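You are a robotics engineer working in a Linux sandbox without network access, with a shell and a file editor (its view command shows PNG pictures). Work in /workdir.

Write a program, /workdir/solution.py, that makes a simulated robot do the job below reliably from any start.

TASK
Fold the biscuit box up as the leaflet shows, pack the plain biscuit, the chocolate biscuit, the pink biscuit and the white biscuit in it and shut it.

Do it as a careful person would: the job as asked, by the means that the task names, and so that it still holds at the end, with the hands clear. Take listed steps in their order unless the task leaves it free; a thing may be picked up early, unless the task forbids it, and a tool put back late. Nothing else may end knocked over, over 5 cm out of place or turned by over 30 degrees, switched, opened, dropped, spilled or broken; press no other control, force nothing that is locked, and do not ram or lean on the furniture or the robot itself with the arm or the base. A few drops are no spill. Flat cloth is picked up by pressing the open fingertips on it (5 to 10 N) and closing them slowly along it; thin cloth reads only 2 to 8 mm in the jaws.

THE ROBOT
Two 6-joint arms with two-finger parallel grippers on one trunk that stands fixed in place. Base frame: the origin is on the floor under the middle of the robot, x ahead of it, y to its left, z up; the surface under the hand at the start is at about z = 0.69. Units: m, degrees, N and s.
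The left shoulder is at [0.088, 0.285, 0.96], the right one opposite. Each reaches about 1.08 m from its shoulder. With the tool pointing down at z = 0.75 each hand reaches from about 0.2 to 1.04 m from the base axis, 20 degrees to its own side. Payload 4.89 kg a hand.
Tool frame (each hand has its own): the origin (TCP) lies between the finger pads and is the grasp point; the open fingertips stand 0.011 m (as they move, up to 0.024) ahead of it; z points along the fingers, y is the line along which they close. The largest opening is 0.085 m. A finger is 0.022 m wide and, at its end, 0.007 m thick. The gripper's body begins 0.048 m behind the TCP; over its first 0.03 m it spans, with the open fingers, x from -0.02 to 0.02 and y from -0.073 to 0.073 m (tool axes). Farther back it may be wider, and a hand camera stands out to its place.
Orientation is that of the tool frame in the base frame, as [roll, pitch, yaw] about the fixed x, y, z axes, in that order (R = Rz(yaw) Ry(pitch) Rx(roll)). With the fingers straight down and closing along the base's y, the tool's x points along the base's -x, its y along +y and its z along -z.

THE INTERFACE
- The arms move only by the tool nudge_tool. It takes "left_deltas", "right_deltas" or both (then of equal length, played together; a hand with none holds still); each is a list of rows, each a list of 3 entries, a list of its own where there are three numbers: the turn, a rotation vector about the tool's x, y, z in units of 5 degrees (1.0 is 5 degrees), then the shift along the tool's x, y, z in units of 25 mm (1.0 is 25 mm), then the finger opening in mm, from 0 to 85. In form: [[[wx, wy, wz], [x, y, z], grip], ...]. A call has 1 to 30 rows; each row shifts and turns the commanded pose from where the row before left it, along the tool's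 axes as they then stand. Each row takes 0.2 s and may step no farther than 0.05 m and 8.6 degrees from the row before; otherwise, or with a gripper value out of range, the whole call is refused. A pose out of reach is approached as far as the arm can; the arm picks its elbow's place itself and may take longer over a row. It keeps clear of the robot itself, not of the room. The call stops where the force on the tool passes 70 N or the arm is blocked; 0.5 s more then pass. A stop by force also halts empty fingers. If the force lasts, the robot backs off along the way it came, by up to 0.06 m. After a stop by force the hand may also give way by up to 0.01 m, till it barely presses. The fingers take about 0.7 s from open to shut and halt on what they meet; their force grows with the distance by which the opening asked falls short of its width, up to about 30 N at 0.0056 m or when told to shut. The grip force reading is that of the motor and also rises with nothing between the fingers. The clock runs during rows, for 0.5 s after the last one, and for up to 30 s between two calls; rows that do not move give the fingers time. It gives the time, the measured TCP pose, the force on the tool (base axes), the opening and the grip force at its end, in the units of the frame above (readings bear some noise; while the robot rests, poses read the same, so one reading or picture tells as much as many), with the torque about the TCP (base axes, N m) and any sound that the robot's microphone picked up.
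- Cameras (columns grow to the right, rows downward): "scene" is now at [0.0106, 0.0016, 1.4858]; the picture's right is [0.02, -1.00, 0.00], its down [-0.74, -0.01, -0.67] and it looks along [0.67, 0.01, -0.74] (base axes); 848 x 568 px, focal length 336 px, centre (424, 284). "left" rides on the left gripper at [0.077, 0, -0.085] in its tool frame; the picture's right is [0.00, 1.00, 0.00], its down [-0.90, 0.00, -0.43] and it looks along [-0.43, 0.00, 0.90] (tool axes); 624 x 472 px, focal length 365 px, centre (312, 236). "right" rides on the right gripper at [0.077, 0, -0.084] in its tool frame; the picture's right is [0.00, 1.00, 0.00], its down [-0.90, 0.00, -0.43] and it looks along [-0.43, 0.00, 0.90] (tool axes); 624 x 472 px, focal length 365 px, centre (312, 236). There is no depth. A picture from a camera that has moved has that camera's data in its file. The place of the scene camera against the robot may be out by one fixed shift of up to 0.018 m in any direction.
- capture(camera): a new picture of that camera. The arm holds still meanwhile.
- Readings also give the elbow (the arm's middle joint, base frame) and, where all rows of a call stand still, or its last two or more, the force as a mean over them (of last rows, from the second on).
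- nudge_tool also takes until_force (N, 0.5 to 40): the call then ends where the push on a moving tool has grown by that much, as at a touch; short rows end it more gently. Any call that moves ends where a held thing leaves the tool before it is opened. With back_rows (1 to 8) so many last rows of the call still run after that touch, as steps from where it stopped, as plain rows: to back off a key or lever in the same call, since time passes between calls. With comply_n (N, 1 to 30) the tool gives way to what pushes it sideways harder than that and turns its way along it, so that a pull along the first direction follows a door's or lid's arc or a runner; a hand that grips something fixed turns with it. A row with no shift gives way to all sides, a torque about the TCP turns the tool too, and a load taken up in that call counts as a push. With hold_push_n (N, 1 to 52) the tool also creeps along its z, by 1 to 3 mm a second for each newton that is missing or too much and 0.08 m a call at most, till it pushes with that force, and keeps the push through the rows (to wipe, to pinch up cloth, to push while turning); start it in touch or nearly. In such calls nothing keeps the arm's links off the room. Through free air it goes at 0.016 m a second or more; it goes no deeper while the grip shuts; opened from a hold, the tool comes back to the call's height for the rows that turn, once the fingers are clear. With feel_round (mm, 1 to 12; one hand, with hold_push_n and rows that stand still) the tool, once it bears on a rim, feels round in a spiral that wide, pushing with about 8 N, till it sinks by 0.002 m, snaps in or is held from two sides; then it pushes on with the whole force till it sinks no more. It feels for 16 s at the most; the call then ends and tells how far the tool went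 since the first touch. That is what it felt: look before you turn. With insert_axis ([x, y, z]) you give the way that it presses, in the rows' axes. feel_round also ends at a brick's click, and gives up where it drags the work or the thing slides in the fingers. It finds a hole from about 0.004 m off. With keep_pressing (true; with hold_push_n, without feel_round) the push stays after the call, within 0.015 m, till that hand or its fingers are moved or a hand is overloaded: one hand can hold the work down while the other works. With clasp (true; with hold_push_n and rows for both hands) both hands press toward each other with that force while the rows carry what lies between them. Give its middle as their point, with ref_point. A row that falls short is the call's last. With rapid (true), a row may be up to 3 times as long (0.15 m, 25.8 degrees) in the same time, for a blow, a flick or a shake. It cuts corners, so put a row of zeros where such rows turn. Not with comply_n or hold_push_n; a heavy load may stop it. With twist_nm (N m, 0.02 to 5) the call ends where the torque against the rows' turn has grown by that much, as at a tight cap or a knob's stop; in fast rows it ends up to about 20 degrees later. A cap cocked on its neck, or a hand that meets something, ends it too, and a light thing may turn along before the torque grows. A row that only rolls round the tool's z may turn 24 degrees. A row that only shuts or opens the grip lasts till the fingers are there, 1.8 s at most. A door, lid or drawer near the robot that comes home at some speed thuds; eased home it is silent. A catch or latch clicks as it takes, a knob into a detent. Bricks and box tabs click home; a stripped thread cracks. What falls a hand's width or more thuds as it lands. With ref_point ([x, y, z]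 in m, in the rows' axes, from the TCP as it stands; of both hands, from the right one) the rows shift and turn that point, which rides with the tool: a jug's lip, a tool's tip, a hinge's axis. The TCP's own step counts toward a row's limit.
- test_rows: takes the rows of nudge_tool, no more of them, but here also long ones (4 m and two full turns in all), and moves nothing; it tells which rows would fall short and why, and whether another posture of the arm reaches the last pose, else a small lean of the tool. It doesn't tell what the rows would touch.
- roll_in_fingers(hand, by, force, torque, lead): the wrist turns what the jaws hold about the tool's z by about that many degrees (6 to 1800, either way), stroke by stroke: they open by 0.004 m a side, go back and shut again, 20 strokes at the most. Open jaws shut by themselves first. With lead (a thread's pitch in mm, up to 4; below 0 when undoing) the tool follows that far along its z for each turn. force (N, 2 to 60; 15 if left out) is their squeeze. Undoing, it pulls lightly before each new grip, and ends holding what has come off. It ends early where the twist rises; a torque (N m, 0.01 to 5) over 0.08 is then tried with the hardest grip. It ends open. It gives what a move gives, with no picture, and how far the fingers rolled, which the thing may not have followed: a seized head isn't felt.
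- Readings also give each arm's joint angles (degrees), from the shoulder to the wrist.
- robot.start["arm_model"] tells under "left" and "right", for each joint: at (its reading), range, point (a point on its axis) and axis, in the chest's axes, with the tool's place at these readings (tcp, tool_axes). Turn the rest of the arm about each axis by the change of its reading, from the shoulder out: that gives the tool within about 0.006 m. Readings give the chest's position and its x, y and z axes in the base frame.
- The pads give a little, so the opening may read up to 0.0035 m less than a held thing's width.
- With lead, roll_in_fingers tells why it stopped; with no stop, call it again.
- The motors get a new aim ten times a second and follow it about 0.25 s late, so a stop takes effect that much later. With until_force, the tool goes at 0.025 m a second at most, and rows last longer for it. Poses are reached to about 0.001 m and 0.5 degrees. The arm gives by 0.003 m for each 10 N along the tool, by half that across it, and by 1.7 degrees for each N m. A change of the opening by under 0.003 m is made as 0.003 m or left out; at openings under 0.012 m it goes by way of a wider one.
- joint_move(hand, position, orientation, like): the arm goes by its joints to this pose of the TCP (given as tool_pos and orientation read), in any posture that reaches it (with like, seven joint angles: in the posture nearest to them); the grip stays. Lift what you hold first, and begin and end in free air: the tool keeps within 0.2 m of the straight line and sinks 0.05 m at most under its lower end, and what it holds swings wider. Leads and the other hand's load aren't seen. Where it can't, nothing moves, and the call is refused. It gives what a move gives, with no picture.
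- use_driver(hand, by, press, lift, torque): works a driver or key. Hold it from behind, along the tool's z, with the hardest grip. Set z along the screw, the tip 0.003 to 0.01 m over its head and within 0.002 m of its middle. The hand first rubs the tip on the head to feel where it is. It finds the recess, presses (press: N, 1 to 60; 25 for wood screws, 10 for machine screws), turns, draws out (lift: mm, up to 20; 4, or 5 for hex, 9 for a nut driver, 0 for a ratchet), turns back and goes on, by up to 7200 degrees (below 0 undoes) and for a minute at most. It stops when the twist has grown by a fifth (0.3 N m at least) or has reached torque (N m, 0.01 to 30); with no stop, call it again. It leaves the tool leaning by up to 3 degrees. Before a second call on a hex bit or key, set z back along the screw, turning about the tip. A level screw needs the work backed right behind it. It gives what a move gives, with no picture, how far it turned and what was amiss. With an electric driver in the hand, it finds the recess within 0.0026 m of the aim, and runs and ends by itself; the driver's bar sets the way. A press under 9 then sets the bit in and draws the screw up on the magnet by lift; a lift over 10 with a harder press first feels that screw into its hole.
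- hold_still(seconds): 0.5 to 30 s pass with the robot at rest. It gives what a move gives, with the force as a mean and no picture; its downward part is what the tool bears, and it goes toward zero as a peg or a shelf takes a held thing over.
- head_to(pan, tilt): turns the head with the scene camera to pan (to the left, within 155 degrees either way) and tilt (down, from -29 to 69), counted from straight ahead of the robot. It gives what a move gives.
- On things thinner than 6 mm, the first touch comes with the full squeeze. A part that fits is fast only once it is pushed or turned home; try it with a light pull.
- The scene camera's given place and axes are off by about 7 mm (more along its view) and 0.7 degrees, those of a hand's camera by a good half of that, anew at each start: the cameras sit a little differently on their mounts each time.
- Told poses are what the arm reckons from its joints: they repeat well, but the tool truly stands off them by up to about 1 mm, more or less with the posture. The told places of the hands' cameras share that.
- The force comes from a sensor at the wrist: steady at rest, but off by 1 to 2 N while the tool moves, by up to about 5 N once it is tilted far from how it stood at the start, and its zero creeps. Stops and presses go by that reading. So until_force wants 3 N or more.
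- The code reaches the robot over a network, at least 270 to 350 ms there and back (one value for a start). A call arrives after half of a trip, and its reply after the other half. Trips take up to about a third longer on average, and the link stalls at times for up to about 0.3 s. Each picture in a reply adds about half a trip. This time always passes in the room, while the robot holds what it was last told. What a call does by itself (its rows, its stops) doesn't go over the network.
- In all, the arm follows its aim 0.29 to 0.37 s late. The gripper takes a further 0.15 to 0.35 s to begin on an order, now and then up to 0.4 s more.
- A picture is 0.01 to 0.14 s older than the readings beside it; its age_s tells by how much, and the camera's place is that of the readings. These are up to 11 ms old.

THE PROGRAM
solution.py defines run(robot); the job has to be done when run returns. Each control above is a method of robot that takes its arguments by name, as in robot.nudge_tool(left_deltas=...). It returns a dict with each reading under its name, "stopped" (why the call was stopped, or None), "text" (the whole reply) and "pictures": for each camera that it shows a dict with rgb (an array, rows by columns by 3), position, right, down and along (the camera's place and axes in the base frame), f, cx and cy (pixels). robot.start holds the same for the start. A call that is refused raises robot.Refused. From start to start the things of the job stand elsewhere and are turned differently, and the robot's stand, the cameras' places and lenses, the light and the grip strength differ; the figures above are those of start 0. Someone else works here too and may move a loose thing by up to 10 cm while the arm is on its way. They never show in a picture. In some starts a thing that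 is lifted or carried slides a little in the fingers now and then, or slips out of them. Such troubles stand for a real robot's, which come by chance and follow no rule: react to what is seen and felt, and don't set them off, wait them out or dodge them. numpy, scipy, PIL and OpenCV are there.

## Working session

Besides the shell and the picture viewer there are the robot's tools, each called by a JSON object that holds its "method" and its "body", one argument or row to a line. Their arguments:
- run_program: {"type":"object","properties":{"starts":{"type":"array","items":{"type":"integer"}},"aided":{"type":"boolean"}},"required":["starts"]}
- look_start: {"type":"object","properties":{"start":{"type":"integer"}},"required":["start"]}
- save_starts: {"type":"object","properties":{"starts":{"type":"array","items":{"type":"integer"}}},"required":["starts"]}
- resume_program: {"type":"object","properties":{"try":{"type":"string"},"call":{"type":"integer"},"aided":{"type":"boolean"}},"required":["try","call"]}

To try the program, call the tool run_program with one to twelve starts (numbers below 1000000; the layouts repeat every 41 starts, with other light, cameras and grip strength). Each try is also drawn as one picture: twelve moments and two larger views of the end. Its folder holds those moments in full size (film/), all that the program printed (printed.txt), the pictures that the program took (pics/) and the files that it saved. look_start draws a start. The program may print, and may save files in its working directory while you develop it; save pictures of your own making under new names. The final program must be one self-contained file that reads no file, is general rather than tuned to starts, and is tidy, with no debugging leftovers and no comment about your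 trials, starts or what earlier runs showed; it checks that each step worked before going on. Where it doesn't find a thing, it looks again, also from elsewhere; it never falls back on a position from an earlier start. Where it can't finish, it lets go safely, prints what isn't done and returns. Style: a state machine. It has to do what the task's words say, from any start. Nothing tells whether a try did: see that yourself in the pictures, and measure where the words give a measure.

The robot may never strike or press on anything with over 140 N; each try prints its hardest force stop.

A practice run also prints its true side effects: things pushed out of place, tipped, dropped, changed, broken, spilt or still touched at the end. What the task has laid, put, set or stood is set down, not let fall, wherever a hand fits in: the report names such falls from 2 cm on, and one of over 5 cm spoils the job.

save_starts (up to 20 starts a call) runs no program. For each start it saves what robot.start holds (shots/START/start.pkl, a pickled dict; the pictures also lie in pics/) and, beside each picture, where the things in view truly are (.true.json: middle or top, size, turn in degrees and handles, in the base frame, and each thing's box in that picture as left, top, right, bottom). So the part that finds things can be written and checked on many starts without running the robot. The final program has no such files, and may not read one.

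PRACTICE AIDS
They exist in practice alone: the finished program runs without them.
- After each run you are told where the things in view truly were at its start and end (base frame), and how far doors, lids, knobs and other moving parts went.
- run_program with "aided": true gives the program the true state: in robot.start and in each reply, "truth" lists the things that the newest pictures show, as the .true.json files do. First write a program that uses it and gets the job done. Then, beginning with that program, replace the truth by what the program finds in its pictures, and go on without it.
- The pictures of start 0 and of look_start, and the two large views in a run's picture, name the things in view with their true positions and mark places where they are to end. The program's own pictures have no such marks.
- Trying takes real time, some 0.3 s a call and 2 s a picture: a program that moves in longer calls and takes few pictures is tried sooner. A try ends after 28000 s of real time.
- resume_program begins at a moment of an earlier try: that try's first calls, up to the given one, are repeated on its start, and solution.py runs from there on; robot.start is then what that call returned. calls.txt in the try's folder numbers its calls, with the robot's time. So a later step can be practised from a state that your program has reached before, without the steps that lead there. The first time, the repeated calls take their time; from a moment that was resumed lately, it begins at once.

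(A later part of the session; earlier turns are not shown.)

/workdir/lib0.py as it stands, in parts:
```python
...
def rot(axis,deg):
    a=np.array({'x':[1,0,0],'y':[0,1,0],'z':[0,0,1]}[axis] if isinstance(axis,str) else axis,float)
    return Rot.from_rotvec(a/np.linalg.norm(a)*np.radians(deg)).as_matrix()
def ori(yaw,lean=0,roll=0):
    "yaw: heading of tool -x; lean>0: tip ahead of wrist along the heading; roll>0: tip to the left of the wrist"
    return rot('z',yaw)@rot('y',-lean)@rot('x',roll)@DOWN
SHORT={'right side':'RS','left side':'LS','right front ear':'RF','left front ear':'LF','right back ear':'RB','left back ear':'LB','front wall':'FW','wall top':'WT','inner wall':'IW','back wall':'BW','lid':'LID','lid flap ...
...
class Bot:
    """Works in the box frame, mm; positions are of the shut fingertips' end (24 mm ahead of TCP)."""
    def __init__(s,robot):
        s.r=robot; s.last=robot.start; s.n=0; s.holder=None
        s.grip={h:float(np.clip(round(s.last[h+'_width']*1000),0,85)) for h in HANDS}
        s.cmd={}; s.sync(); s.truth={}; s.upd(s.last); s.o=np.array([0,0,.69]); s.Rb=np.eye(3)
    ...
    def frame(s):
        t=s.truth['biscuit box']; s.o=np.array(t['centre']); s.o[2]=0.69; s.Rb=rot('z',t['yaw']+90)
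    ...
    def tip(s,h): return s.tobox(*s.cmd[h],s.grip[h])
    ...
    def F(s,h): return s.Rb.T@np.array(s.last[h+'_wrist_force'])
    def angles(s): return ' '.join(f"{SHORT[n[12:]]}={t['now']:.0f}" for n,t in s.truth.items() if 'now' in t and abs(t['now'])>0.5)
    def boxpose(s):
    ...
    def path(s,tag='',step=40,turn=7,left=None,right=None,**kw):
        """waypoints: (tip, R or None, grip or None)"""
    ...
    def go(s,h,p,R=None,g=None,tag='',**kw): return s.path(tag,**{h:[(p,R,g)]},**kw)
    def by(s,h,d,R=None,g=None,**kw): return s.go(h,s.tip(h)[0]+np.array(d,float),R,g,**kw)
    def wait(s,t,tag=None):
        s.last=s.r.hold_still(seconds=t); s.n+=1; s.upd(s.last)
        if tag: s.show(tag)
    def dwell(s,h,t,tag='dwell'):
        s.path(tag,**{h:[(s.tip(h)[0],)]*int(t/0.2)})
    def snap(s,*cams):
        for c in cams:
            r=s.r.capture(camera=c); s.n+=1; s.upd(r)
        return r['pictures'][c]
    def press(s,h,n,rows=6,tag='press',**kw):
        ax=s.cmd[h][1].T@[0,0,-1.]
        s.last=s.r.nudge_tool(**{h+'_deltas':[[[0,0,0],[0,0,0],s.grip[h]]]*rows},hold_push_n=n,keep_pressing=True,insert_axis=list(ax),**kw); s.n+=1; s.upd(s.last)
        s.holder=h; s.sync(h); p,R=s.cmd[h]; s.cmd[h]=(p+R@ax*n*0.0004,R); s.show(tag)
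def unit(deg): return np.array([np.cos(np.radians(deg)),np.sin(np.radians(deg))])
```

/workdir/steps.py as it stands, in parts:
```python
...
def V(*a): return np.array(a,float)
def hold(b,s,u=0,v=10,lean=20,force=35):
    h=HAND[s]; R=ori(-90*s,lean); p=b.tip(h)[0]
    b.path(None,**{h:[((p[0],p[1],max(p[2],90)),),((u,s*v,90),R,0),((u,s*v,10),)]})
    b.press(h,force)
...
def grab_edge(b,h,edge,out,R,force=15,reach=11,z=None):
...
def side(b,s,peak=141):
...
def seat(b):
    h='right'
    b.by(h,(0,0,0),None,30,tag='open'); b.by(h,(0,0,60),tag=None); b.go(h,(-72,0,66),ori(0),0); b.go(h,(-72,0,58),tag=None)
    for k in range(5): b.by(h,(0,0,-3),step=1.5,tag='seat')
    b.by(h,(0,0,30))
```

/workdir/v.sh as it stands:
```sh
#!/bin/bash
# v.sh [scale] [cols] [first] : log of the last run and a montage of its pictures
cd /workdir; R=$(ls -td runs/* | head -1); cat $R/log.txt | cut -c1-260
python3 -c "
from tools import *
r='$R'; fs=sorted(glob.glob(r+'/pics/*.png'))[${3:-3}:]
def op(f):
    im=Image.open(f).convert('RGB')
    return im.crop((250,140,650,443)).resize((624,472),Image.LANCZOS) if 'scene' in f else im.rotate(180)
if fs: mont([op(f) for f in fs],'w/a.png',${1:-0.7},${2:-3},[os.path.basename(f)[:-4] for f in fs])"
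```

{"method": "resume_program", "body": {
  "try": "019_start3",
  "call": 94,
  "aided": true
}}

```text
start 3: the program ran to its end; ended at 335 s after 25 calls; force stops 0; side effects: box is still touched; box left side is still touched; picture: runs/023_start3/film.png
truly, at the start (base frame, m): biscuit box middle [0.664, -0.13, 0.691], turned -90.0 degrees; plain biscuit middle [0.713, 0.172, 0.708], turned 33.0 degrees; biscuit box inside top [0.666, -0.13, 0.693], turned -90.0 degrees; chocolate biscuit middle [0.664, 0.242, 0.708], turned 83.0 degrees; pink biscuit middle [0.635, 0.121, 0.708], turned 133.0 degrees; white biscuit middle [0.586, 0.191, 0.708], turned -177.0 degrees; biscuit tray middle [0.65, 0.182, 0.694], turned 123.0 degrees; box leaflet middle [0.93, 0.237, 0.823], turned -93.0 degrees; biscuit box right side middle [0.664, -0.242, 0.691], turned to -0.0 degrees (shut 90.0, open 0.0); biscuit box right front ear middle [0.562, -0.242, 0.691], turned to -0.0 degrees (shut 90.0, open 0.0); biscuit box front wall middle [0.562, -0.13, 0.691], turned to -0.0 degrees (shut 90.0, open 0.0); biscuit box wall top middle [0.533, -0.13, 0.691], turned to -0.0 degrees (shut 90.0, open 0.0); biscuit box inner wall middle [0.505, -0.13, 0.691], turned to -0.0 degrees (shut 90.0, open 0.0); biscuit box right back ear middle [0.766, -0.242, 0.691], turned to 0.0 degrees (shut 90.0, open 0.0); biscuit box back wall middle [0.767, -0.13, 0.691], turned to -0.0 degrees (shut 90.0, open 0.0); biscuit box left side middle [0.664, -0.018, 0.691], turned to -0.0 degrees (shut 90.0, open 0.0)
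truly, at the end (base frame, m): biscuit box middle [0.673, -0.13, 0.691], turned -92.0 degrees; biscuit box inside top [0.675, -0.13, 0.693], turned -92.0 degrees; pink biscuit middle [0.635, 0.121, 0.708], turned 133.0 degrees; white biscuit middle [0.586, 0.191, 0.708], turned -177.0 degrees; biscuit box left side middle [0.676, -0.044, 0.717], turned to 90.1 degrees (shut 90.0, open 0.0); biscuit box left back ear middle [0.748, -0.075, 0.717], turned to 89.6 degrees (shut 90.0, open 0.0); biscuit box left front ear middle [0.601, -0.071, 0.717], turned to 88.2 degrees (shut 90.0, open 0.0); biscuit box back wall middle [0.775, -0.133, 0.691], turned to 0.0 degrees (shut 90.0, open 0.0); biscuit box right side middle [0.67, -0.22, 0.717], turned to 82.3 degrees (shut 90.0, open 0.0); biscuit box inner wall middle [0.59, -0.128, 0.747], turned to 53.0 degrees (shut 90.0, open 0.0); biscuit box front wall middle [0.581, -0.128, 0.712], turned to 52.0 degrees (shut 90.0, open 0.0); biscuit box wall top middle [0.566, -0.127, 0.735], turned to 53.8 degrees (shut 90.0, open 0.0); biscuit box right back ear middle [0.745, -0.194, 0.721], turned to 88.2 degrees (shut 90.0, open 0.0); biscuit box right front ear middle [0.597, -0.189, 0.721], turned to 87.9 degrees (shut 90.0, open 0.0); biscuit box left lid wing middle [0.878, -0.035, 0.692], turned to 0.1 degrees (shut 90.0, open 0.0); biscuit box lid middle [0.872, -0.136, 0.692], turned to -0.0 degrees (shut 90.0, open 0.0)
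truly, parts that move: biscuit box right side turns from 90 (shut) to 0 (open) degrees: -0 at the start, -0 to 90.5 on the way, 82.3 at the end; biscuit box right front ear turns from 90 (shut) to 0 (open) degrees: -0 at the start, -0 to 100.5 on the way, 87.9 at the end; biscuit box front wall turns from 90 (shut) to 0 (open) degrees: -0 at the start, -0 to 90.5 on the way, 52 at the end; biscuit box wall top turns from 90 (shut) to 0 (open) degrees: -0 at the start, -0 to 98.2 on the way, 53.8 at the end; biscuit box inner wall turns from 90 (shut) to 0 (open) degrees: -0 at the start, -0 to 90 on the way, 53 at the end; biscuit box right back ear turns from 90 (shut) to 0 (open) degrees: 0 at the start, 0 to 88.2 on the way, 88.2 at the end; biscuit box back wall turns from 90 (shut) to 0 (open) degrees: -0 at the start, -0 to -0 on the way, 0 at the end; biscuit box left side turns from 90 (shut) to 0 (open) degrees: -0 at the start, -0 to 90.2 on the way, 90.1 at the end
```

```bash
cd /workdir && ./v.sh 0.6 3 1
```

```text
#1 b0 R(-99.5,0.3,63.1) F(0.5,-0.2,1.4) w75 LS=90 IW=15 WT=57 FW=52 LB=90 RF=88 LF=88 RS=82 RB=88 box(0,0,1,y0,t0) 
#2 b1 R(-54.8,0.2,55.1) F(-2.6,-0.4,0.9) w76 IW=15 WT=57 LS=90 FW=84 LB=90 LF=89 RF=88 RS=82 RB=88 box(0,0,1,y0,t0) 
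#4 b180 R(-56.7,0.5,34.3) F(0.5,-0.1,2.9) w60 WT=72 LS=90 FW=87 IW=20 LF=89 RF=93 LB=90 RS=86 RB=88 box(0,0,1,y0,t0) 
  resume: stopped in row 6 (right hand): the held thing left the tool; the commanded pose is now the measured one
#6 b210 R(-57.4,0.2,27.6) F(0.8,1.4,2.7) w44 WT=95 LS=90 IW=23 FW=88 LF=90 RF=90 LB=90 RS=90 RB=88 box(1,0,1,y0,t0) 
#7 b250 R(-65.5,0.4,13.8) F(0.2,0.7,4.9) w24 IW=61 FW=89 WT=97 LS=90 LF=90 RF=90 LB=90 RS=90 RB=88 box(1,0,1,y0,t0) 
#8 dwell R(-65.4,0.5,13.3) F(0.5,0.8,4.0) w24 IW=61 FW=89 WT=97 LS=90 LF=90 RF=90 LB=90 RS=90 RB=88 box(1,0,1,y0,t0) 
#10 shut R(-68.5,0.5,13.0) F(5.9,0.4,10.1) w18 IW=87 FW=89 WT=80 LS=90 LF=90 RF=90 LB=90 RS=89 RB=88 box(1,0,1,y0,t0) 
#11 dwell R(-68.9,0.6,13.0) F(5.3,0.5,9.8) w18 IW=90 FW=89 WT=79 LS=90 LF=90 RF=90 LB=90 RS=89 RB=88 box(0,0,1,y0,t0) 
#13 open R(-70.8,0.4,7.9) F(2.3,0.6,-0.1) w30 FW=89 IW=90 LS=90 WT=75 LF=90 RF=90 LB=90 RS=89 RB=88 box(0,0,1,y0,t0) 
#15  R(-71.6,0.3,66.3) F(0.3,0.4,0.0) w0 LS=90 IW=53 WT=57 LB=90 FW=52 RF=87 LF=88 RS=82 RB=88 box(0,0,1,y-1,t0) 
#17 seat R(-70.6,0.4,56.8) F(1.2,-0.2,3.2) w0 LS=90 IW=59 WT=60 LB=90 FW=52 RF=90 LF=88 RS=89 RB=88 box(0,0,1,y-1,t0) 
#18 seat R(-70.8,0.5,55.1) F(1.1,0.0,7.5) w0 LS=90 IW=60 WT=61 FW=51 LB=90 RF=91 LF=88 RS=90 RB=88 box(0,0,1,y-1,t0) 
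#19 seat R(-70.6,0.5,54.7) F(-0.5,-1.3,13.6) w0 LS=90 IW=62 WT=59 FW=52 LB=90 RF=92 LF=90 RS=90 RB=88 box(0,0,1,y-1,t0) 
#20 seat R(-69.8,0.4,54.4) F(-1.3,-1.7,18.4) w0 LS=90 IW=66 WT=55 FW=53 LB=90 RF=95 LF=93 RS=90 RB=88 box(0,0,1,y-1,t0) 
  OFF right 11.0 ["right joints allow a turn about the tool's z of: [150.0, -190.0]"]
#21 seat R(-69.3,0.5,53.8) F(-1.1,-2.7,25.0) w0 LS=90 IW=70 WT=51 FW=54 LB=90 RF=100 LF=99 RS=90 RB=88 box(0,0,1,y-1,t0) 
#22  R(-71.7,0.5,72.3) F(0.3,0.6,-0.5) w0 LS=90 IW=53 WT=54 LB=90 FW=52 RF=88 LF=88 RS=82 RB=88 box(0,0,1,y-1,t0) 
#23  R(0.3,-169.9,100.0) F(-0.1,0.2,-0.4) w0 LS=90 LB=90 LF=88 RS=82 IW=53 FW=52 WT=54 RB=88 RF=88 box(0,0,1,y-1,t0) 
#25 end R(0.5,-169.9,100.0) F(0.1,0.4,0.1) w0 LS=90 LB=90 LF=88 RS=82 IW=53 FW=52 WT=54 RB=88 RF=88 box(0,0,1,y-1,t0) 
```

```bash
cd /workdir && cat > solution.py <<'E'
import sys; sys.path.insert(0,'/workdir')
from steps import *
def run(robot):
    b=Bot(robot); b.frame(); b.holder='left'; h='right'; v=0
    def inner(t,ri):
        c,n=unit(t); return V(-69.8-ri*c-1.5*n,v,52.5+ri*n-1.5*c)
    def pose(I,roll,w=None):
        y=V(unit(roll)[0],0,unit(roll)[1])
        if w is None: w=(I[0]+78)/y[0]
        return (I-y*w/2,ori(90,0,-roll),w)
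    b.path('b250',step=5,turn=5,**{h:[pose(inner(t,np.interp(t,(200,240),(34,46))),np.interp(t,(180,245),(45,0))) for t in (220,230,240,245,250)]})
    b.path('shut',step=2,**{h:[(V(-68,v,13),None,14),(V(-73,v,15),None,0)]}); b.dwell(h,1)
    if b.last['right_width']>0.012:
        for k in range(3): b.by(h,(-2,0,1.5),tag='more'); b.dwell(h,1)
    b.snap(h)
    seat(b)
    b.go('right',(0,-170,100)); b.snap('scene'); b.wait(5,'end')
E
```

```text
(no output)
```

{"method": "resume_program", "body": {
  "try": "023_start3",
  "call": 100,
  "aided": true
}}

```text
start 3: the program ran to its end; ended at 333 s after 18 calls; force stops 0; side effects: box is still touched; box left side is still touched; picture: runs/024_start3/film.png
truly, at the start (base frame, m): biscuit box middle [0.664, -0.13, 0.691], turned -90.0 degrees; plain biscuit middle [0.713, 0.172, 0.708], turned 33.0 degrees; biscuit box inside top [0.666, -0.13, 0.693], turned -90.0 degrees; chocolate biscuit middle [0.664, 0.242, 0.708], turned 83.0 degrees; pink biscuit middle [0.635, 0.121, 0.708], turned 133.0 degrees; white biscuit middle [0.586, 0.191, 0.708], turned -177.0 degrees; biscuit tray middle [0.65, 0.182, 0.694], turned 123.0 degrees; box leaflet middle [0.93, 0.237, 0.823], turned -93.0 degrees; biscuit box right side middle [0.664, -0.242, 0.691], turned to -0.0 degrees (shut 90.0, open 0.0); biscuit box right front ear middle [0.562, -0.242, 0.691], turned to -0.0 degrees (shut 90.0, open 0.0); biscuit box front wall middle [0.562, -0.13, 0.691], turned to -0.0 degrees (shut 90.0, open 0.0); biscuit box wall top middle [0.533, -0.13, 0.691], turned to -0.0 degrees (shut 90.0, open 0.0); biscuit box inner wall middle [0.505, -0.13, 0.691], turned to -0.0 degrees (shut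 90.0, open 0.0); biscuit box right back ear middle [0.766, -0.242, 0.691], turned to 0.0 degrees (shut 90.0, open 0.0); biscuit box back wall middle [0.767, -0.13, 0.691], turned to -0.0 degrees (shut 90.0, open 0.0); biscuit box left side middle [0.664, -0.018, 0.691], turned to -0.0 degrees (shut 90.0, open 0.0)
truly, at the end (base frame, m): biscuit box middle [0.674, -0.13, 0.691], turned -91.0 degrees; biscuit box inside top [0.675, -0.13, 0.693], turned -91.0 degrees; pink biscuit middle [0.635, 0.121, 0.708], turned 133.0 degrees; white biscuit middle [0.586, 0.191, 0.708], turned -177.0 degrees; biscuit box left side middle [0.676, -0.044, 0.717], turned to 90.0 degrees (shut 90.0, open 0.0); biscuit box left back ear middle [0.749, -0.074, 0.717], turned to 89.6 degrees (shut 90.0, open 0.0); biscuit box left front ear middle [0.602, -0.071, 0.717], turned to 89.6 degrees (shut 90.0, open 0.0); biscuit box inner wall middle [0.604, -0.128, 0.717], turned to 90.1 degrees (shut 90.0, open 0.0); biscuit box back wall middle [0.776, -0.133, 0.692], turned to 0.0 degrees (shut 90.0, open 0.0); biscuit box right side middle [0.672, -0.217, 0.717], turned to 89.2 degrees (shut 90.0, open 0.0); biscuit box wall top middle [0.6, -0.128, 0.743], turned to 89.1 degrees (shut 90.0, open 0.0); biscuit box front wall middle [0.597, -0.128, 0.717], turned to 89.4 degrees (shut 90.0, open 0.0); biscuit box right back ear middle [0.746, -0.191, 0.717], turned to 88.2 degrees (shut 90.0, open 0.0); biscuit box right front ear middle [0.599, -0.186, 0.717], turned to 89.6 degrees (shut 90.0, open 0.0); biscuit box left lid wing middle [0.879, -0.034, 0.692], turned to 0.2 degrees (shut 90.0, open 0.0); biscuit box lid middle [0.873, -0.136, 0.692], turned to -0.0 degrees (shut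 90.0, open 0.0)
truly, parts that move: biscuit box right side turns from 90 (shut) to 0 (open) degrees: -0 at the start, -0 to 90.5 on the way, 89.2 at the end; biscuit box right front ear turns from 90 (shut) to 0 (open) degrees: -0 at the start, -0 to 93.3 on the way, 89.6 at the end; biscuit box front wall turns from 90 (shut) to 0 (open) degrees: -0 at the start, -0 to 90.5 on the way, 89.4 at the end; biscuit box wall top turns from 90 (shut) to 0 (open) degrees: -0 at the start, -0 to 98.2 on the way, 89.1 at the end; biscuit box inner wall turns from 90 (shut) to 0 (open) degrees: -0 at the start, -0 to 108.2 on the way, 90.1 at the end; biscuit box right back ear turns from 90 (shut) to 0 (open) degrees: 0 at the start, 0 to 88.2 on the way, 88.2 at the end; biscuit box back wall turns from 90 (shut) to 0 (open) degrees: -0 at the start, -0 to 0.5 on the way, 0 at the end; biscuit box left side turns from 90 (shut) to 0 (open) degrees: -0 at the start, -0 to 91.5 on the way, 90 at the end
```

```bash
cd /workdir && ./v.sh 0.6 3 1
```

```text
  resume: stopped in row 8 (right hand): the held thing left the tool; the commanded pose is now the measured one
#2 b250 R(-65.5,0.3,9.5) F(-1.0,3.0,0.6) w26 IW=62 FW=89 LS=90 WT=96 RF=90 LF=90 LB=90 RS=90 RB=88 box(0,0,1,y0,t0) 
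#3 shut R(-72.8,0.2,13.7) F(1.9,1.5,-4.5) w9 IW=108 FW=90 LS=91 WT=72 RF=90 LF=90 LB=90 RS=88 RB=88 box(1,0,4,y0,t2) 
#4 dwell R(-73.0,0.3,13.8) F(1.4,1.4,-3.8) w9 IW=108 FW=90 LS=92 WT=72 RF=90 LF=90 LB=90 RS=88 RB=88 box(0,0,4,y0,t2) 
#6 open R(-73.5,-0.7,15.4) F(0.6,0.3,-0.5) w30 IW=103 FW=90 WT=76 LS=90 RF=90 LF=90 LB=90 RS=88 RB=88 box(0,0,1,y0,t0) 
#8  R(-71.9,-0.3,66.4) F(0.7,0.6,0.1) w0 LS=90 WT=78 IW=101 LB=90 FW=90 RF=90 LF=90 RS=89 RB=88 box(0,0,1,y0,t0) 
#10 seat R(-71.8,-0.3,55.4) F(0.8,0.0,1.3) w0 LS=90 WT=78 IW=101 FW=90 LB=90 RF=90 LF=90 RS=89 RB=88 box(0,0,1,y0,t0) 
#11 seat R(-71.9,-0.2,54.9) F(-0.8,-0.6,7.3) w0 LS=90 WT=81 IW=98 FW=90 LB=90 RF=90 LF=90 RS=89 RB=88 box(0,0,1,y0,t0)  heard: click, click
#12 seat R(-71.1,-0.0,54.5) F(-0.2,-1.3,13.3) w0 LS=90 WT=81 IW=98 FW=90 LB=90 RF=91 LF=90 RS=89 RB=88 box(0,0,1,y0,t0) 
#13 seat R(-70.9,-0.0,54.0) F(-0.9,-1.8,17.7) w0 LS=90 WT=85 IW=94 FW=90 LB=90 RF=91 LF=90 RS=89 RB=88 box(0,0,1,y0,t0) 
  OFF right 10.7 ["right joints allow a turn about the tool's z of: [150.0, -190.0]"]
#14 seat R(-70.7,-0.1,53.6) F(-2.1,-2.2,24.5) w0 LS=90 WT=89 IW=91 FW=90 LB=90 RF=91 LF=90 RS=89 RB=88 box(0,0,1,y0,t0) 
#15  R(-72.2,-0.2,72.9) F(0.7,0.4,-0.3) w0 LS=90 WT=89 LB=90 IW=90 FW=89 RF=90 LF=90 RS=89 RB=88 box(0,0,1,y0,t0) 
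#16  R(0.9,-170.2,100.4) F(-0.0,0.3,0.0) w0 LS=90 LB=90 LF=90 IW=90 RS=89 WT=89 FW=89 RB=88 RF=90 box(0,0,1,y0,t0) 
#18 end R(0.9,-170.1,100.4) F(-0.0,0.8,0.2) w0 LS=90 LB=90 LF=90 IW=90 RS=89 WT=89 FW=89 RB=88 RF=90 box(0,0,1,y0,t0) 
```

```bash
cd /workdir
python3 - <<'E'
s=open('/workdir/steps.py').read()
s+='''
def fold(b,h,H,out,L,peak,R,dwell=10):
    "H: xy on the hinge, out: outward heading"
    o=np.r_[unit(out),0]; H=np.r_[H,0]; Z=V(0,0,1); p=b.tip(h)[0]
    b.path(None,**{h:[((p[0],p[1],max(p[2],90)),),(H+o*(L+19)+Z*90,R,0)]})
    z=grab_edge(b,h,(H+o*L)[:2],out,R)
    p=b.tip(h)[0]
    b.path('lift1',step=9,**{h:[(p-o*L*(1-unit(t)[0])+Z*L*unit(t)[1],) for t in np.arange(4,29,4)]})
    grab_edge(b,h,(H+o*(L-.7))[:2],out,R,force=10,z=z+0.5)
    pts=[]; r=L-8
    for t in np.arange(15,90,5):
        c,n=unit(t); pts.append((H+o*(L*c+1.5*n+11-4*np.clip((60-t)/30,0,1))+Z*max(1,1.5+L*n-10),))
    for t in list(np.arange(90,peak,5))+[peak]:
        c,n=unit(t); pts.append((H+o*(r*c+1.5*n+11)+Z*(1.5+r*n-1.5*c),))
    b.path('fold',step=9,**{h:pts})
    b.dwell(h,dwell)
    b.path('back',step=9,**{h:pts[:-14:-2]+[(H+o*30+Z*35,),(H+o*30+Z*70,)]})
def pinch_front(b,h='right',v=0,z=22):
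    s=1 if h=='left' else -1; p=b.tip(h)[0]
    b.path('pinch',**{h:[((p[0],p[1],100),),((-73,v,100),ori(-90*s),35),((-73,v,z),),(None,None,14),(None,None,0),(None,),(None,),(None,)]})
def let_go(b,h,g=35):
    p=b.tip(h)[0]; R=b.tip(h)[1]
    b.path(None,**{h:[(p,None,g),(p,),(p,),(p,),(p-R[:,2]*90,)]})
'''
open('/workdir/steps.py','w').write(s)
E
cat > solution.py <<'E'
import sys; sys.path.insert(0,'/workdir')
from steps import *
def run(robot):
    b=Bot(robot); b.frame()
    let_go(b,'left'); b.go('left',(0,200,120),ori(0),0)
    pinch_front(b); b.by('right',(-70,-50,1),step=15); let_go(b,'right'); b.go('right',(0,-220,120),ori(0),0)
    b.snap('scene'); b.frame()
    hold(b,1,u=200,v=25,lean=25); b.snap('scene'); b.frame()
    fold(b,'right',(210,-82),-90,40,160,ori(90))
    hold(b,1,u=160,v=50,lean=25); b.snap('scene'); b.frame()
    fold(b,'right',(270.3,0),0,41.7,165,ori(0))
    b.by('right',(-60,-150,40))
    p=b.tip('left')[0]; b.path(None,left=[((p[0],p[1],90),),((150,170,100),)])
    hold(b,-1,u=200,v=25,lean=25); b.snap('scene'); b.frame()
    fold(b,'left',(210,82),90,40,160,ori(-90))
    b.go('left',(0,170,100)); p=b.tip('right')[0]; b.path(None,right=[((p[0],p[1],90),),((150,-200,100),)])
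    b.snap('scene'); b.wait(5,'end')
E
```

```text
(no output)
```

{"method": "resume_program", "body": {
  "try": "024_start3",
  "call": 118,
  "aided": true
}}

```text
start 3: the program ran to its end; ended at 512 s after 59 calls; force stops 0; side effects: none; picture: runs/025_start3/film.png
truly, at the start (base frame, m): biscuit box middle [0.664, -0.13, 0.691], turned -90.0 degrees; plain biscuit middle [0.713, 0.172, 0.708], turned 33.0 degrees; biscuit box inside top [0.666, -0.13, 0.693], turned -90.0 degrees; chocolate biscuit middle [0.664, 0.242, 0.708], turned 83.0 degrees; pink biscuit middle [0.635, 0.121, 0.708], turned 133.0 degrees; white biscuit middle [0.586, 0.191, 0.708], turned -177.0 degrees; biscuit tray middle [0.65, 0.182, 0.694], turned 123.0 degrees; box leaflet middle [0.93, 0.237, 0.823], turned -93.0 degrees; biscuit box right side middle [0.664, -0.242, 0.691], turned to -0.0 degrees (shut 90.0, open 0.0); biscuit box right front ear middle [0.562, -0.242, 0.691], turned to -0.0 degrees (shut 90.0, open 0.0); biscuit box front wall middle [0.562, -0.13, 0.691], turned to -0.0 degrees (shut 90.0, open 0.0); biscuit box wall top middle [0.533, -0.13, 0.691], turned to -0.0 degrees (shut 90.0, open 0.0); biscuit box inner wall middle [0.505, -0.13, 0.691], turned to -0.0 degrees (shut 90.0, open 0.0); biscuit box right back ear middle [0.766, -0.242, 0.691], turned to 0.0 degrees (shut 90.0, open 0.0); biscuit box back wall middle [0.767, -0.13, 0.691], turned to -0.0 degrees (shut 90.0, open 0.0); biscuit box left side middle [0.664, -0.018, 0.691], turned to -0.0 degrees (shut 90.0, open 0.0)
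truly, at the end (base frame, m): biscuit box middle [0.605, -0.181, 0.692], turned -92.0 degrees; plain biscuit middle [0.713, 0.172, 0.708], turned 33.0 degrees; biscuit box inside top [0.607, -0.181, 0.693], turned -92.0 degrees; chocolate biscuit middle [0.664, 0.242, 0.708], turned 83.0 degrees; pink biscuit middle [0.635, 0.121, 0.708], turned 133.0 degrees; white biscuit middle [0.586, 0.191, 0.708], turned -177.0 degrees; biscuit box left side middle [0.608, -0.094, 0.717], turned to 90.0 degrees (shut 90.0, open 0.0); biscuit box left front ear middle [0.534, -0.121, 0.717], turned to 89.6 degrees (shut 90.0, open 0.0); biscuit box right lid wing middle [0.805, -0.269, 0.711], turned to 94.2 degrees (shut 90.0, open 0.0); biscuit box left back ear middle [0.68, -0.126, 0.717], turned to 89.6 degrees (shut 90.0, open 0.0); biscuit box right back ear middle [0.677, -0.242, 0.717], turned to 88.1 degrees (shut 90.0, open 0.0); biscuit box wall top middle [0.532, -0.178, 0.743], turned to 88.1 degrees (shut 90.0, open 0.0); biscuit box inner wall middle [0.535, -0.178, 0.718], turned to 91.1 degrees (shut 90.0, open 0.0); biscuit box right side middle [0.602, -0.268, 0.717], turned to 89.1 degrees (shut 90.0, open 0.0); biscuit box front wall middle [0.528, -0.178, 0.717], turned to 89.4 degrees (shut 90.0, open 0.0); biscuit tray middle [0.65, 0.182, 0.694], turned 123.0 degrees
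truly, parts that move: biscuit box right side turns from 90 (shut) to 0 (open) degrees: -0 at the start, -0 to 90 on the way, 89.1 at the end; biscuit box right front ear turns from 90 (shut) to 0 (open) degrees: -0 at the start, -0 to 90.7 on the way, 89.6 at the end; biscuit box front wall turns from 90 (shut) to 0 (open) degrees: -0 at the start, -0 to 90.5 on the way, 89.4 at the end; biscuit box wall top turns from 90 (shut) to 0 (open) degrees: -0 at the start, -0 to 96.2 on the way, 88.1 at the end; biscuit box inner wall turns from 90 (shut) to 0 (open) degrees: -0 at the start, -0 to 108.2 on the way, 91.1 at the end; biscuit box right back ear turns from 90 (shut) to 0 (open) degrees: 0 at the start, 0 to 88.2 on the way, 88.1 at the end; biscuit box back wall turns from 90 (shut) to 0 (open) degrees: -0 at the start, -0.1 to 0.5 on the way, -0.1 at the end; biscuit box left side turns from 90 (shut) to 0 (open) degrees: -0 at the start, -0 to 91.5 on the way, 90 at the end
```

```bash
cd /workdir && ./v.sh 0.6 3 1 | sed -E 's/ (LS|RS|LF|RF|LB|RB|FW|WT|IW)=[0-9]+//g'
```

```text
  OFF left 9.2 ["left joints allow a turn about the tool's z of: [190.0, -150.0]"]
#2  L(-2.0,200.7,111.9) F(0.3,0.0,0.3) w0 R(0.7,-169.4,100.5) F(-0.0,0.3,0.0) w0 box(0,-4,2,y0,t0) 
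#3 pinch L(-1.8,200.5,112.1) F(0.5,0.1,0.3) w0 R(-73.6,0.1,22.3) F(1.6,-0.4,1.7) w10 box(0,-3,2,y0,t0) 
#4  L(-1.7,200.5,112.1) F(0.6,0.4,-0.1) w0 R(-143.9,-50.2,23.5) F(0.6,0.6,-0.8) w10 box(-70,-53,3,y0,t0) 
#6  L(-1.7,200.3,112.1) F(0.4,0.0,0.1) w0 R(-0.9,-220.0,120.0) F(0.5,0.6,-0.2) w0 box(-71,-53,2,y0,t0) 
#9 press L(199.4,23.8,6.9) F(-10.3,2.3,34.0) w0 R(69.1,-166.4,121.0) F(0.4,0.7,0.0) w0 box(1,0,2,y0,t0) 
#14 edge R(210.4,-136.1,0.4) F(-1.5,-11.4,2.4) w0 box(0,0,2,y0,t0) 
#15 edge R(210.6,-136.0,0.4) F(0.9,-14.2,2.0) w0 box(0,0,2,y0,t0) 
#16 lift1 R(210.9,-131.2,19.8) F(1.4,-17.0,2.8) w0 RW=27 box(0,0,2,y0,t0) 
#18 edge R(209.6,-135.4,0.4) F(-1.0,-11.3,0.9) w0 RW=8 box(0,0,2,y0,t0) 
#19 fold R(209.8,-64.9,15.3) F(-1.3,-2.3,3.0) w0 RW=156 box(0,0,2,y0,t0) 
#21 dwell R(209.7,-64.5,14.8) F(1.9,-0.6,2.6) w0 RW=157 box(0,0,2,y0,t0) 
#22 back R(209.4,-112.5,70.0) F(0.3,0.1,-0.8) w0 RW=94 box(0,0,2,y0,t0) 
#24 press L(160.2,50.7,6.7) F(-9.9,3.8,34.5) w0 R(209.3,-112.6,69.9) F(0.3,-0.2,-0.2) w0 RW=94 box(0,0,2,y0,t0) 
#29 edge R(324.6,-1.0,1.3) F(13.2,-0.2,-0.2) w0 FL=1 RW=94 box(0,0,2,y0,t0) 
#30 edge R(324.4,-1.5,1.5) F(15.9,-1.2,-0.3) w0 FL=1 RW=94 box(-0,1,2,y0,t0) 
#31 lift1 R(318.7,-2.0,21.6) F(13.0,-2.7,2.5) w0 FL=30 RW=94 box(-0,1,2,y-1,t0) 
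#33 edge R(323.0,-0.2,3.0) F(11.2,0.9,1.4) w0 FL=13 RW=94 box(-0,1,2,y-1,t0) 
#35 fold R(249.7,-0.4,12.3) F(0.3,-0.5,3.2) w0 FL=164 RW=94 box(-0,1,2,y-1,t0) 
#37 dwell R(249.7,-0.4,11.9) F(0.5,-0.1,2.5) w0 FL=165 RW=94 box(-0,1,2,y-1,t0) 
#38 back R(300.4,-0.7,69.8) F(0.2,0.3,-0.7) w0 FL=99 RW=94 box(-0,1,2,y-1,t0) 
#39  R(240.6,-151.2,109.8) F(0.5,0.5,-0.3) w0 FL=99 RW=94 box(-0,1,2,y-1,t0) 
#42 press L(148.8,169.2,98.3) F(0.7,-0.5,2.5) w0 R(199.9,-24.8,7.2) F(-12.6,0.2,35.3) w0 RW=94 FL=99 box(-0,2,2,y-1,t0) 
#47 edge L(210.5,136.3,0.1) F(0.0,11.4,2.6) w0 RW=94 FL=99 box(0,0,2,y0,t0) 
#48 edge L(211.6,135.9,0.0) F(-0.5,13.9,3.0) w0 RW=94 FL=99 box(1,-1,2,y0,t0) 
#49 lift1 L(211.4,131.6,18.5) F(2.1,14.7,1.5) w0 LW=25 RW=94 FL=99 box(1,-1,2,y0,t0) 
#51 edge L(210.7,134.7,0.1) F(0.6,11.6,1.4) w0 LW=7 RW=94 FL=99 box(2,-1,2,y0,t0) 
#52 fold L(208.9,66.5,18.5) F(1.8,1.5,3.9) w0 LW=148 RW=94 FL=99 box(2,-1,2,y0,t0) 
#54 dwell L(208.6,66.4,18.1) F(1.7,1.4,3.2) w0 LW=149 RW=94 FL=99 box(2,-1,2,y0,t0) 
#55 back L(208.0,115.6,72.1) F(-0.0,0.1,0.1) w0 RW=94 FL=99 LW=89 box(2,-1,2,y0,t0) 
#56  L(-1.7,173.7,100.9) F(0.3,-0.1,0.8) w0 RW=94 FL=99 LW=89 box(2,-1,2,y0,t0) 
#59 end L(-1.4,173.9,100.6) F(0.2,-0.4,0.4) w0 R(149.9,-199.2,97.5) F(-0.1,0.6,-0.6) w0 RW=94 box(2,-1,2,y0,t0) 
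```

View /workdir/w/a.png

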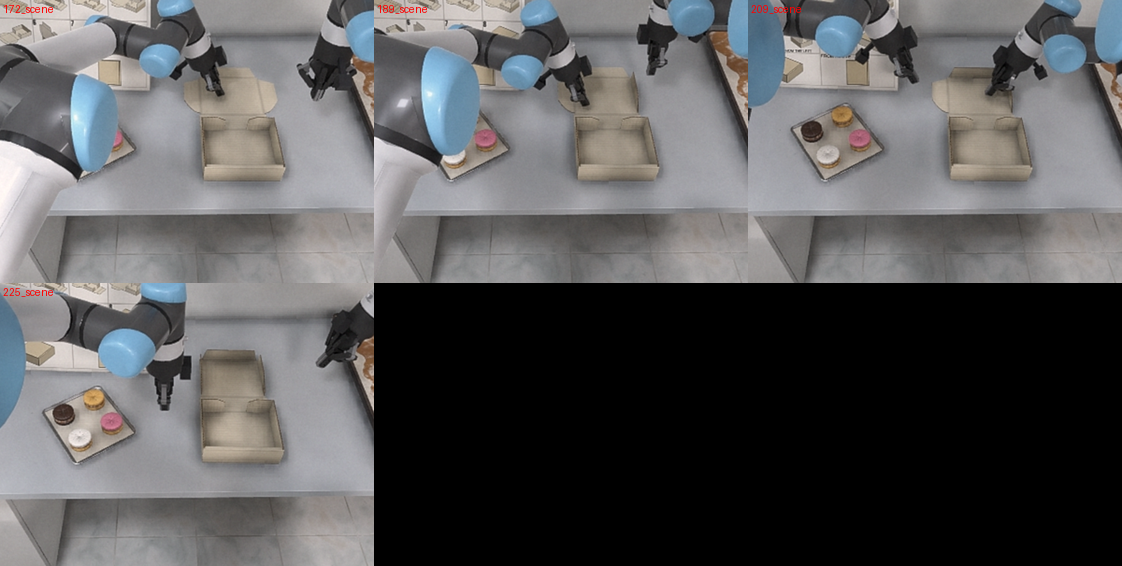

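```bash
cd /workdir
python3 - <<'E'
s=open('/workdir/steps.py').read()
s+='''
def raise_lid(b,top=90):
    h='right'; H=V(76.5,0,1.5); P=V(225,-81,18); R=ori(0,-30); p=b.tip(h)[0]
    b.path('wing',**{h:[((p[0],p[1],100),),(P-R[:,2]*80,R,30),(P,),(None,None,14),(None,None,0),(None,),(None,),(None,)]})
    for ts in np.array_split(np.arange(5,top+1,5),3):
        b.path('raise',step=20,**{h:[(H+rot('y',-t)@(P-H),rot('y',-t)@R) for t in ts]})
    b.dwell(h,3)
    b.path('lower',step=20,**{h:[(H+rot('y',-t)@(P-H),rot('y',-t)@R) for t in np.arange(top,54,-5)]})
    let_go(b,h,30)
def shut(b):
    h='right'; R=ori(0); v=-30
    pts=[]
    for t in np.arange(50,91,4):
        c,n=unit(t); pts.append((V(76.5+194*c+1.5*n+11,v,1.5+194*n-14),))
    p=b.tip(h)[0]
    b.path('behind',**{h:[((p[0],-170,p[2]),),((250,-170,200),R,0),((240,v,200),),(pts[0][0]+V(20,0,0),)]})
    b.path('up',step=15,**{h:pts})
    for ts in np.array_split(np.arange(93,181,3),10):
        b.path(f'shut{ts[-1]}',step=8,**{h:[(V(76.5+128*unit(t)[0]+1.5*unit(t)[1]+11,v,52.6+128*unit(t)[1]-1.5*unit(t)[0]),) for t in ts]})
        if ts[-1] in(135,153,162,171): b.snap('scene')
    for k in range(3): b.by(h,(0,0,-2),tag='press')
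    b.snap('scene')
    b.by(h,(0,0,12),step=3); b.by(h,(0,0,60),step=10)
'''
open('/workdir/steps.py','w').write(s)
s=open('/workdir/lib0.py').read()
s=s.replace("def angles(s): return ' '.join(f\"{SHORT[n[12:]]}={t['now']:.0f}\" for n,t in s.truth.items() if 'now' in t and abs(t['now'])>0.5)",
"def angles(s): return ' '.join(f\"{SHORT[n[12:]]}={t['now']:.0f}\" for n,t in s.truth.items() if 'now' in t and abs(t['now'])>0.5 and SHORT[n[12:]] not in s.mute)")
s=s.replace("s.holder=None\n        s.grip","s.holder=None; s.mute=()\n        s.grip")
open('/workdir/lib0.py','w').write(s)
E
cat > solution.py <<'E'
import sys; sys.path.insert(0,'/workdir')
from steps import *
def run(robot):
    b=Bot(robot); b.frame(); b.mute='LF RF FW WT IW'.split()
    b.path(None,left=[((-130,90,110),ori(-35,40),0),((-76,40,62),)]); b.press('left',15); b.snap('scene'); b.frame()
    raise_lid(b); b.snap('scene'); b.frame(); shut(b)
    b.go('right',(0,-200,150)); b.snap('scene'); b.wait(10,'end'); b.snap('scene')
E
tail -2 runs/025_start3/calls.txt
```

```text
176 505.8 s capture
177 511.9 s hold_still
```

{"method": "resume_program", "body": {
  "try": "025_start3",
  "call": 177,
  "aided": true
}}

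```text
start 3: the program ran to its end; ended at 592 s after 37 calls; force stops 0; side effects: box front is still touched; box roll is still touched; picture: runs/026_start3/film.png
truly, at the start (base frame, m): biscuit box middle [0.664, -0.13, 0.691], turned -90.0 degrees; plain biscuit middle [0.713, 0.172, 0.708], turned 33.0 degrees; biscuit box inside top [0.666, -0.13, 0.693], turned -90.0 degrees; chocolate biscuit middle [0.664, 0.242, 0.708], turned 83.0 degrees; pink biscuit middle [0.635, 0.121, 0.708], turned 133.0 degrees; white biscuit middle [0.586, 0.191, 0.708], turned -177.0 degrees; biscuit tray middle [0.65, 0.182, 0.694], turned 123.0 degrees; box leaflet middle [0.93, 0.237, 0.823], turned -93.0 degrees; biscuit box right side middle [0.664, -0.242, 0.691], turned to -0.0 degrees (shut 90.0, open 0.0); biscuit box right front ear middle [0.562, -0.242, 0.691], turned to -0.0 degrees (shut 90.0, open 0.0); biscuit box front wall middle [0.562, -0.13, 0.691], turned to -0.0 degrees (shut 90.0, open 0.0); biscuit box wall top middle [0.533, -0.13, 0.691], turned to -0.0 degrees (shut 90.0, open 0.0); biscuit box inner wall middle [0.505, -0.13, 0.691], turned to -0.0 degrees (shut 90.0, open 0.0); biscuit box right back ear middle [0.766, -0.242, 0.691], turned to 0.0 degrees (shut 90.0, open 0.0); biscuit box back wall middle [0.767, -0.13, 0.691], turned to -0.0 degrees (shut 90.0, open 0.0); biscuit box left side middle [0.664, -0.018, 0.691], turned to -0.0 degrees (shut 90.0, open 0.0)
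truly, at the end (base frame, m): biscuit box middle [0.607, -0.182, 0.691], turned -92.0 degrees; biscuit box inside top [0.609, -0.182, 0.693], turned -92.0 degrees; pink biscuit middle [0.635, 0.121, 0.708], turned 133.0 degrees; biscuit box left front ear middle [0.536, -0.122, 0.717], turned to 90.0 degrees (shut 90.0, open 0.0); biscuit box wall top middle [0.535, -0.179, 0.743], turned to 88.1 degrees (shut 90.0, open 0.0); biscuit box front wall middle [0.531, -0.179, 0.717], turned to 90.5 degrees (shut 90.0, open 0.0); biscuit box inner wall middle [0.538, -0.179, 0.717], turned to 91.1 degrees (shut 90.0, open 0.0); biscuit box left side middle [0.611, -0.095, 0.717], turned to 89.9 degrees (shut 90.0, open 0.0); biscuit box right side middle [0.604, -0.268, 0.717], turned to 89.2 degrees (shut 90.0, open 0.0); biscuit box left back ear middle [0.683, -0.127, 0.717], turned to 89.6 degrees (shut 90.0, open 0.0); biscuit box right back ear middle [0.679, -0.243, 0.717], turned to 88.1 degrees (shut 90.0, open 0.0); biscuit box back wall middle [0.709, -0.186, 0.691], turned to -0.0 degrees (shut 90.0, open 0.0); biscuit box left lid wing middle [0.813, -0.107, 0.711], turned to 89.2 degrees (shut 90.0, open 0.0); biscuit box lid middle [0.806, -0.19, 0.691], turned to -0.0 degrees (shut 90.0, open 0.0); biscuit box right lid wing middle [0.806, -0.27, 0.711], turned to 94.2 degrees (shut 90.0, open 0.0); floured tray middle [0.762, -0.703, 0.707], turned -92.0 degrees
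truly, parts that move: biscuit box right side turns from 90 (shut) to 0 (open) degrees: -0 at the start, -0 to 89.2 on the way, 89.2 at the end; biscuit box right front ear turns from 90 (shut) to 0 (open) degrees: -0 at the start, -0 to 90.6 on the way, 90.5 at the end; biscuit box front wall turns from 90 (shut) to 0 (open) degrees: -0 at the start, -0 to 90.5 on the way, 90.5 at the end; biscuit box wall top turns from 90 (shut) to 0 (open) degrees: -0 at the start, -0 to 89.2 on the way, 88.1 at the end; biscuit box inner wall turns from 90 (shut) to 0 (open) degrees: -0 at the start, -0 to 91.4 on the way, 91.1 at the end; biscuit box right back ear turns from 90 (shut) to 0 (open) degrees: 0 at the start, 0 to 88.2 on the way, 88.1 at the end; biscuit box back wall turns from 90 (shut) to 0 (open) degrees: -0 at the start, -0.1 to -0 on the way, -0 at the end; biscuit box left side turns from 90 (shut) to 0 (open) degrees: -0 at the start, -0 to 90 on the way, 89.9 at the end
```

```bash
cd /workdir && ./v.sh 0.6 3 1
```

```text
#2 press L(-77.1,39.2,53.3) F(-4.1,0.5,12.7) w0 R(147.3,-198.3,98.0) F(-0.2,0.4,-0.5) w0 LS=90 RS=89 LB=90 RW=94 RB=88 box(0,0,1,y0,t0) 
  OFF right 76.9 ['right hand out of reach, approached as far as the arm can: row 15 (row 15: joint 3 at its end (1 is at the shoulder); short by 0.011 m and 6.0 degrees)', "right joints allow a turn about the tool's z of: [180.0, -160.0]"]
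#4 wing R(250.0,-96.0,88.8) F(0.7,-0.6,-0.6) w29 RW=94 LS=90 FL=99 RS=89 LB=90 RB=88 LW=89 box(0,0,1,y0,t0) 
  OFF right 74.8 ["right joints allow a turn about the tool's z of: [180.0, -160.0]"]
#5 raise R(216.9,-108.6,156.4) F(0.1,0.4,-0.3) w0 LS=90 RW=94 RS=89 LB=90 FL=99 RB=88 box(0,0,1,y0,t0) 
  OFF right 77.5 ["right joints allow a turn about the tool's z of: [180.0, -160.0]"]
#6 raise R(153.3,-123.9,199.4) F(0.9,0.1,0.5) w0 LS=90 RS=89 LB=90 RB=88 RW=94 FL=99 box(0,0,1,y0,t0) 
  OFF right 81.5 ["right joints allow a turn about the tool's z of: [180.0, -170.0]"]
#7 raise R(76.8,-138.3,202.4) F(1.4,-0.5,1.5) w0 LS=90 RS=89 LB=90 RB=88 RW=94 LW=89 box(0,0,1,y0,t0) 
  OFF right 81.4 ["right joints allow a turn about the tool's z of: [180.0, -170.0]"]
#8 dwell R(76.8,-138.2,202.5) F(1.3,-0.5,1.0) w0 LS=90 RS=89 LB=90 RB=88 RW=94 LW=89 box(0,0,1,y0,t0) 
  OFF right 77.3 ["right joints allow a turn about the tool's z of: [180.0, -160.0]"]
#9 lower R(164.2,-121.8,195.2) F(0.4,0.1,0.6) w0 LS=90 RS=89 LB=90 RB=88 RW=94 FL=99 box(0,0,1,y0,t0) 
  OFF right 82.1 ["right joints allow a turn about the tool's z of: [180.0, -160.0]"]
  OFF right 81.3 ["right joints allow a turn about the tool's z of: [180.0, -160.0]"]
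#12 behind R(237.6,-56.9,212.1) F(0.4,0.5,-0.2) w0 LS=90 RS=89 LB=90 RB=88 RW=94 FL=99 box(1,0,1,y0,t0) 
  OFF right 84.3 ["right joints allow a turn about the tool's z of: [180.0, -160.0]"]
#13 up R(92.5,-87.0,241.5) F(0.4,0.4,-0.1) w0 LS=90 RS=89 LB=90 RB=88 RW=94 LW=89 box(1,0,1,y0,t0) 
  OFF right 85.5 ["right joints allow a turn about the tool's z of: [180.0, -160.0]"]
#14 shut99 R(73.5,-90.2,237.6) F(0.5,0.5,0.0) w0 LS=90 RS=89 LB=90 RB=88 RW=94 LW=89 box(1,0,1,y0,t0) 
  OFF right 86.5 ["right joints allow a turn about the tool's z of: [180.0, -160.0]"]
#15 shut108 R(54.9,-93.3,231.1) F(0.8,0.3,0.2) w0 LS=90 RS=89 LB=90 RB=88 RW=94 LW=89 box(1,0,1,y0,t0) 
  OFF right 87.0 ["right joints allow a turn about the tool's z of: [180.0, -160.0]"]
#16 shut117 R(37.2,-95.4,221.9) F(1.0,0.1,0.1) w0 LS=90 RS=89 LB=90 RB=88 RW=94 LW=89 box(2,0,1,y0,t0) 
  OFF right 87.7 ["right joints allow a turn about the tool's z of: [180.0, -160.0]"]
#17 shut126 R(21.2,-97.7,209.7) F(0.9,0.2,0.4) w0 LS=90 RS=89 LB=90 RB=88 RW=94 LW=89 box(2,0,1,y0,t0) 
  OFF right 88.4 ["right joints allow a turn about the tool's z of: [180.0, -160.0]"]
#18 shut135 R(7.5,-99.1,195.9) F(1.0,-0.1,0.2) w0 LS=90 RS=89 LB=90 RB=88 RW=94 LW=89 box(2,0,1,y0,t0) 
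  OFF right 88.5 ["right joints allow a turn about the tool's z of: [180.0, -160.0]"]
#20 shut144 R(-4.3,-99.8,179.7) F(0.8,0.1,0.5) w0 LS=90 RS=89 LB=90 RB=88 RW=94 LW=89 box(2,0,1,y0,t0) 
  OFF right 87.9 ["right joints allow a turn about the tool's z of: [180.0, -160.0]"]
#21 shut153 R(-13.6,-100.0,161.0) F(0.5,0.3,0.3) w0 LS=90 RS=89 LB=90 RB=88 RW=94 LW=89 box(2,0,1,y0,t0) 
  OFF right 88.0 ["right joints allow a turn about the tool's z of: [180.0, -160.0]"]
#23 shut162 R(-19.5,-100.0,142.3) F(0.5,0.4,0.1) w0 LS=90 RS=89 LB=90 RB=88 RW=94 LW=89 box(2,0,1,y0,t0) 
  OFF right 86.7 ["right joints allow a turn about the tool's z of: [180.0, -160.0]"]
#25 shut171 R(-22.9,-98.6,122.1) F(0.8,0.1,0.5) w0 LS=90 RS=89 RB=88 LB=90 RW=94 LW=89 box(2,0,1,y0,t0) 
  OFF right 85.4 ["right joints allow a turn about the tool's z of: [180.0, -160.0]"]
#27 shut180 R(-23.0,-96.2,102.7) F(0.7,0.3,0.3) w0 RS=89 LS=90 RB=88 LB=90 RW=94 LW=89 box(2,0,1,y0,t0) 
  OFF right 85.5 ["right joints allow a turn about the tool's z of: [180.0, -160.0]"]
#28 press L(-77.2,38.9,51.2) F(-4.4,-0.1,14.8) w0 R(-23.0,-96.3,100.8) F(0.8,0.0,0.2) w0 RS=89 LS=90 RB=88 LB=90 RW=94 LW=89 box(2,0,1,y0,t0) 
  OFF right 85.3 ["right joints allow a turn about the tool's z of: [180.0, -160.0]"]
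#29 press L(-77.1,38.9,51.1) F(-4.7,0.0,14.8) w0 R(-22.5,-96.3,98.3) F(0.4,-0.1,0.3) w0 RS=89 LS=90 RB=88 LB=90 RW=94 LW=89 box(2,0,1,y0,t0) 
  OFF right 85.3 ["right joints allow a turn about the tool's z of: [180.0, -160.0]"]
#30 press L(-77.1,38.9,51.1) F(-4.4,-0.2,14.8) w0 R(-21.8,-96.2,96.3) F(0.7,-0.1,0.4) w0 RS=89 LS=90 RB=88 LB=90 RW=94 LW=89 box(2,0,1,y0,t0) 
  OFF right 85.6 ["right joints allow a turn about the tool's z of: [180.0, -160.0]"]
#32  R(-23.9,-97.0,108.2) F(0.2,0.3,-0.5) w0 LS=90 RS=89 RB=88 LB=90 RW=94 LW=89 box(2,0,1,y0,t0) 
  OFF right 89.4 ["right joints allow a turn about the tool's z of: [180.0, -160.0]"]
#33  R(-28.8,-103.3,166.9) F(0.6,0.2,-0.8) w0 LS=90 RS=89 LB=90 RB=88 RW=94 LW=89 box(2,-1,1,y0,t0) 
  OFF right 86.1 ["right joints allow a turn about the tool's z of: [200.0, -140.0]"]
#34  R(39.8,-265.8,186.8) F(0.2,0.3,0.2) w0 LS=90 RS=89 LB=90 RB=88 LW=89 RW=94 box(2,-1,1,y0,t0) 
#36 end R(39.7,-265.7,186.8) F(0.2,0.5,-0.1) w0 LS=90 RS=89 LB=90 RB=88 LW=89 RW=94 box(2,-1,1,y0,t0) 
```

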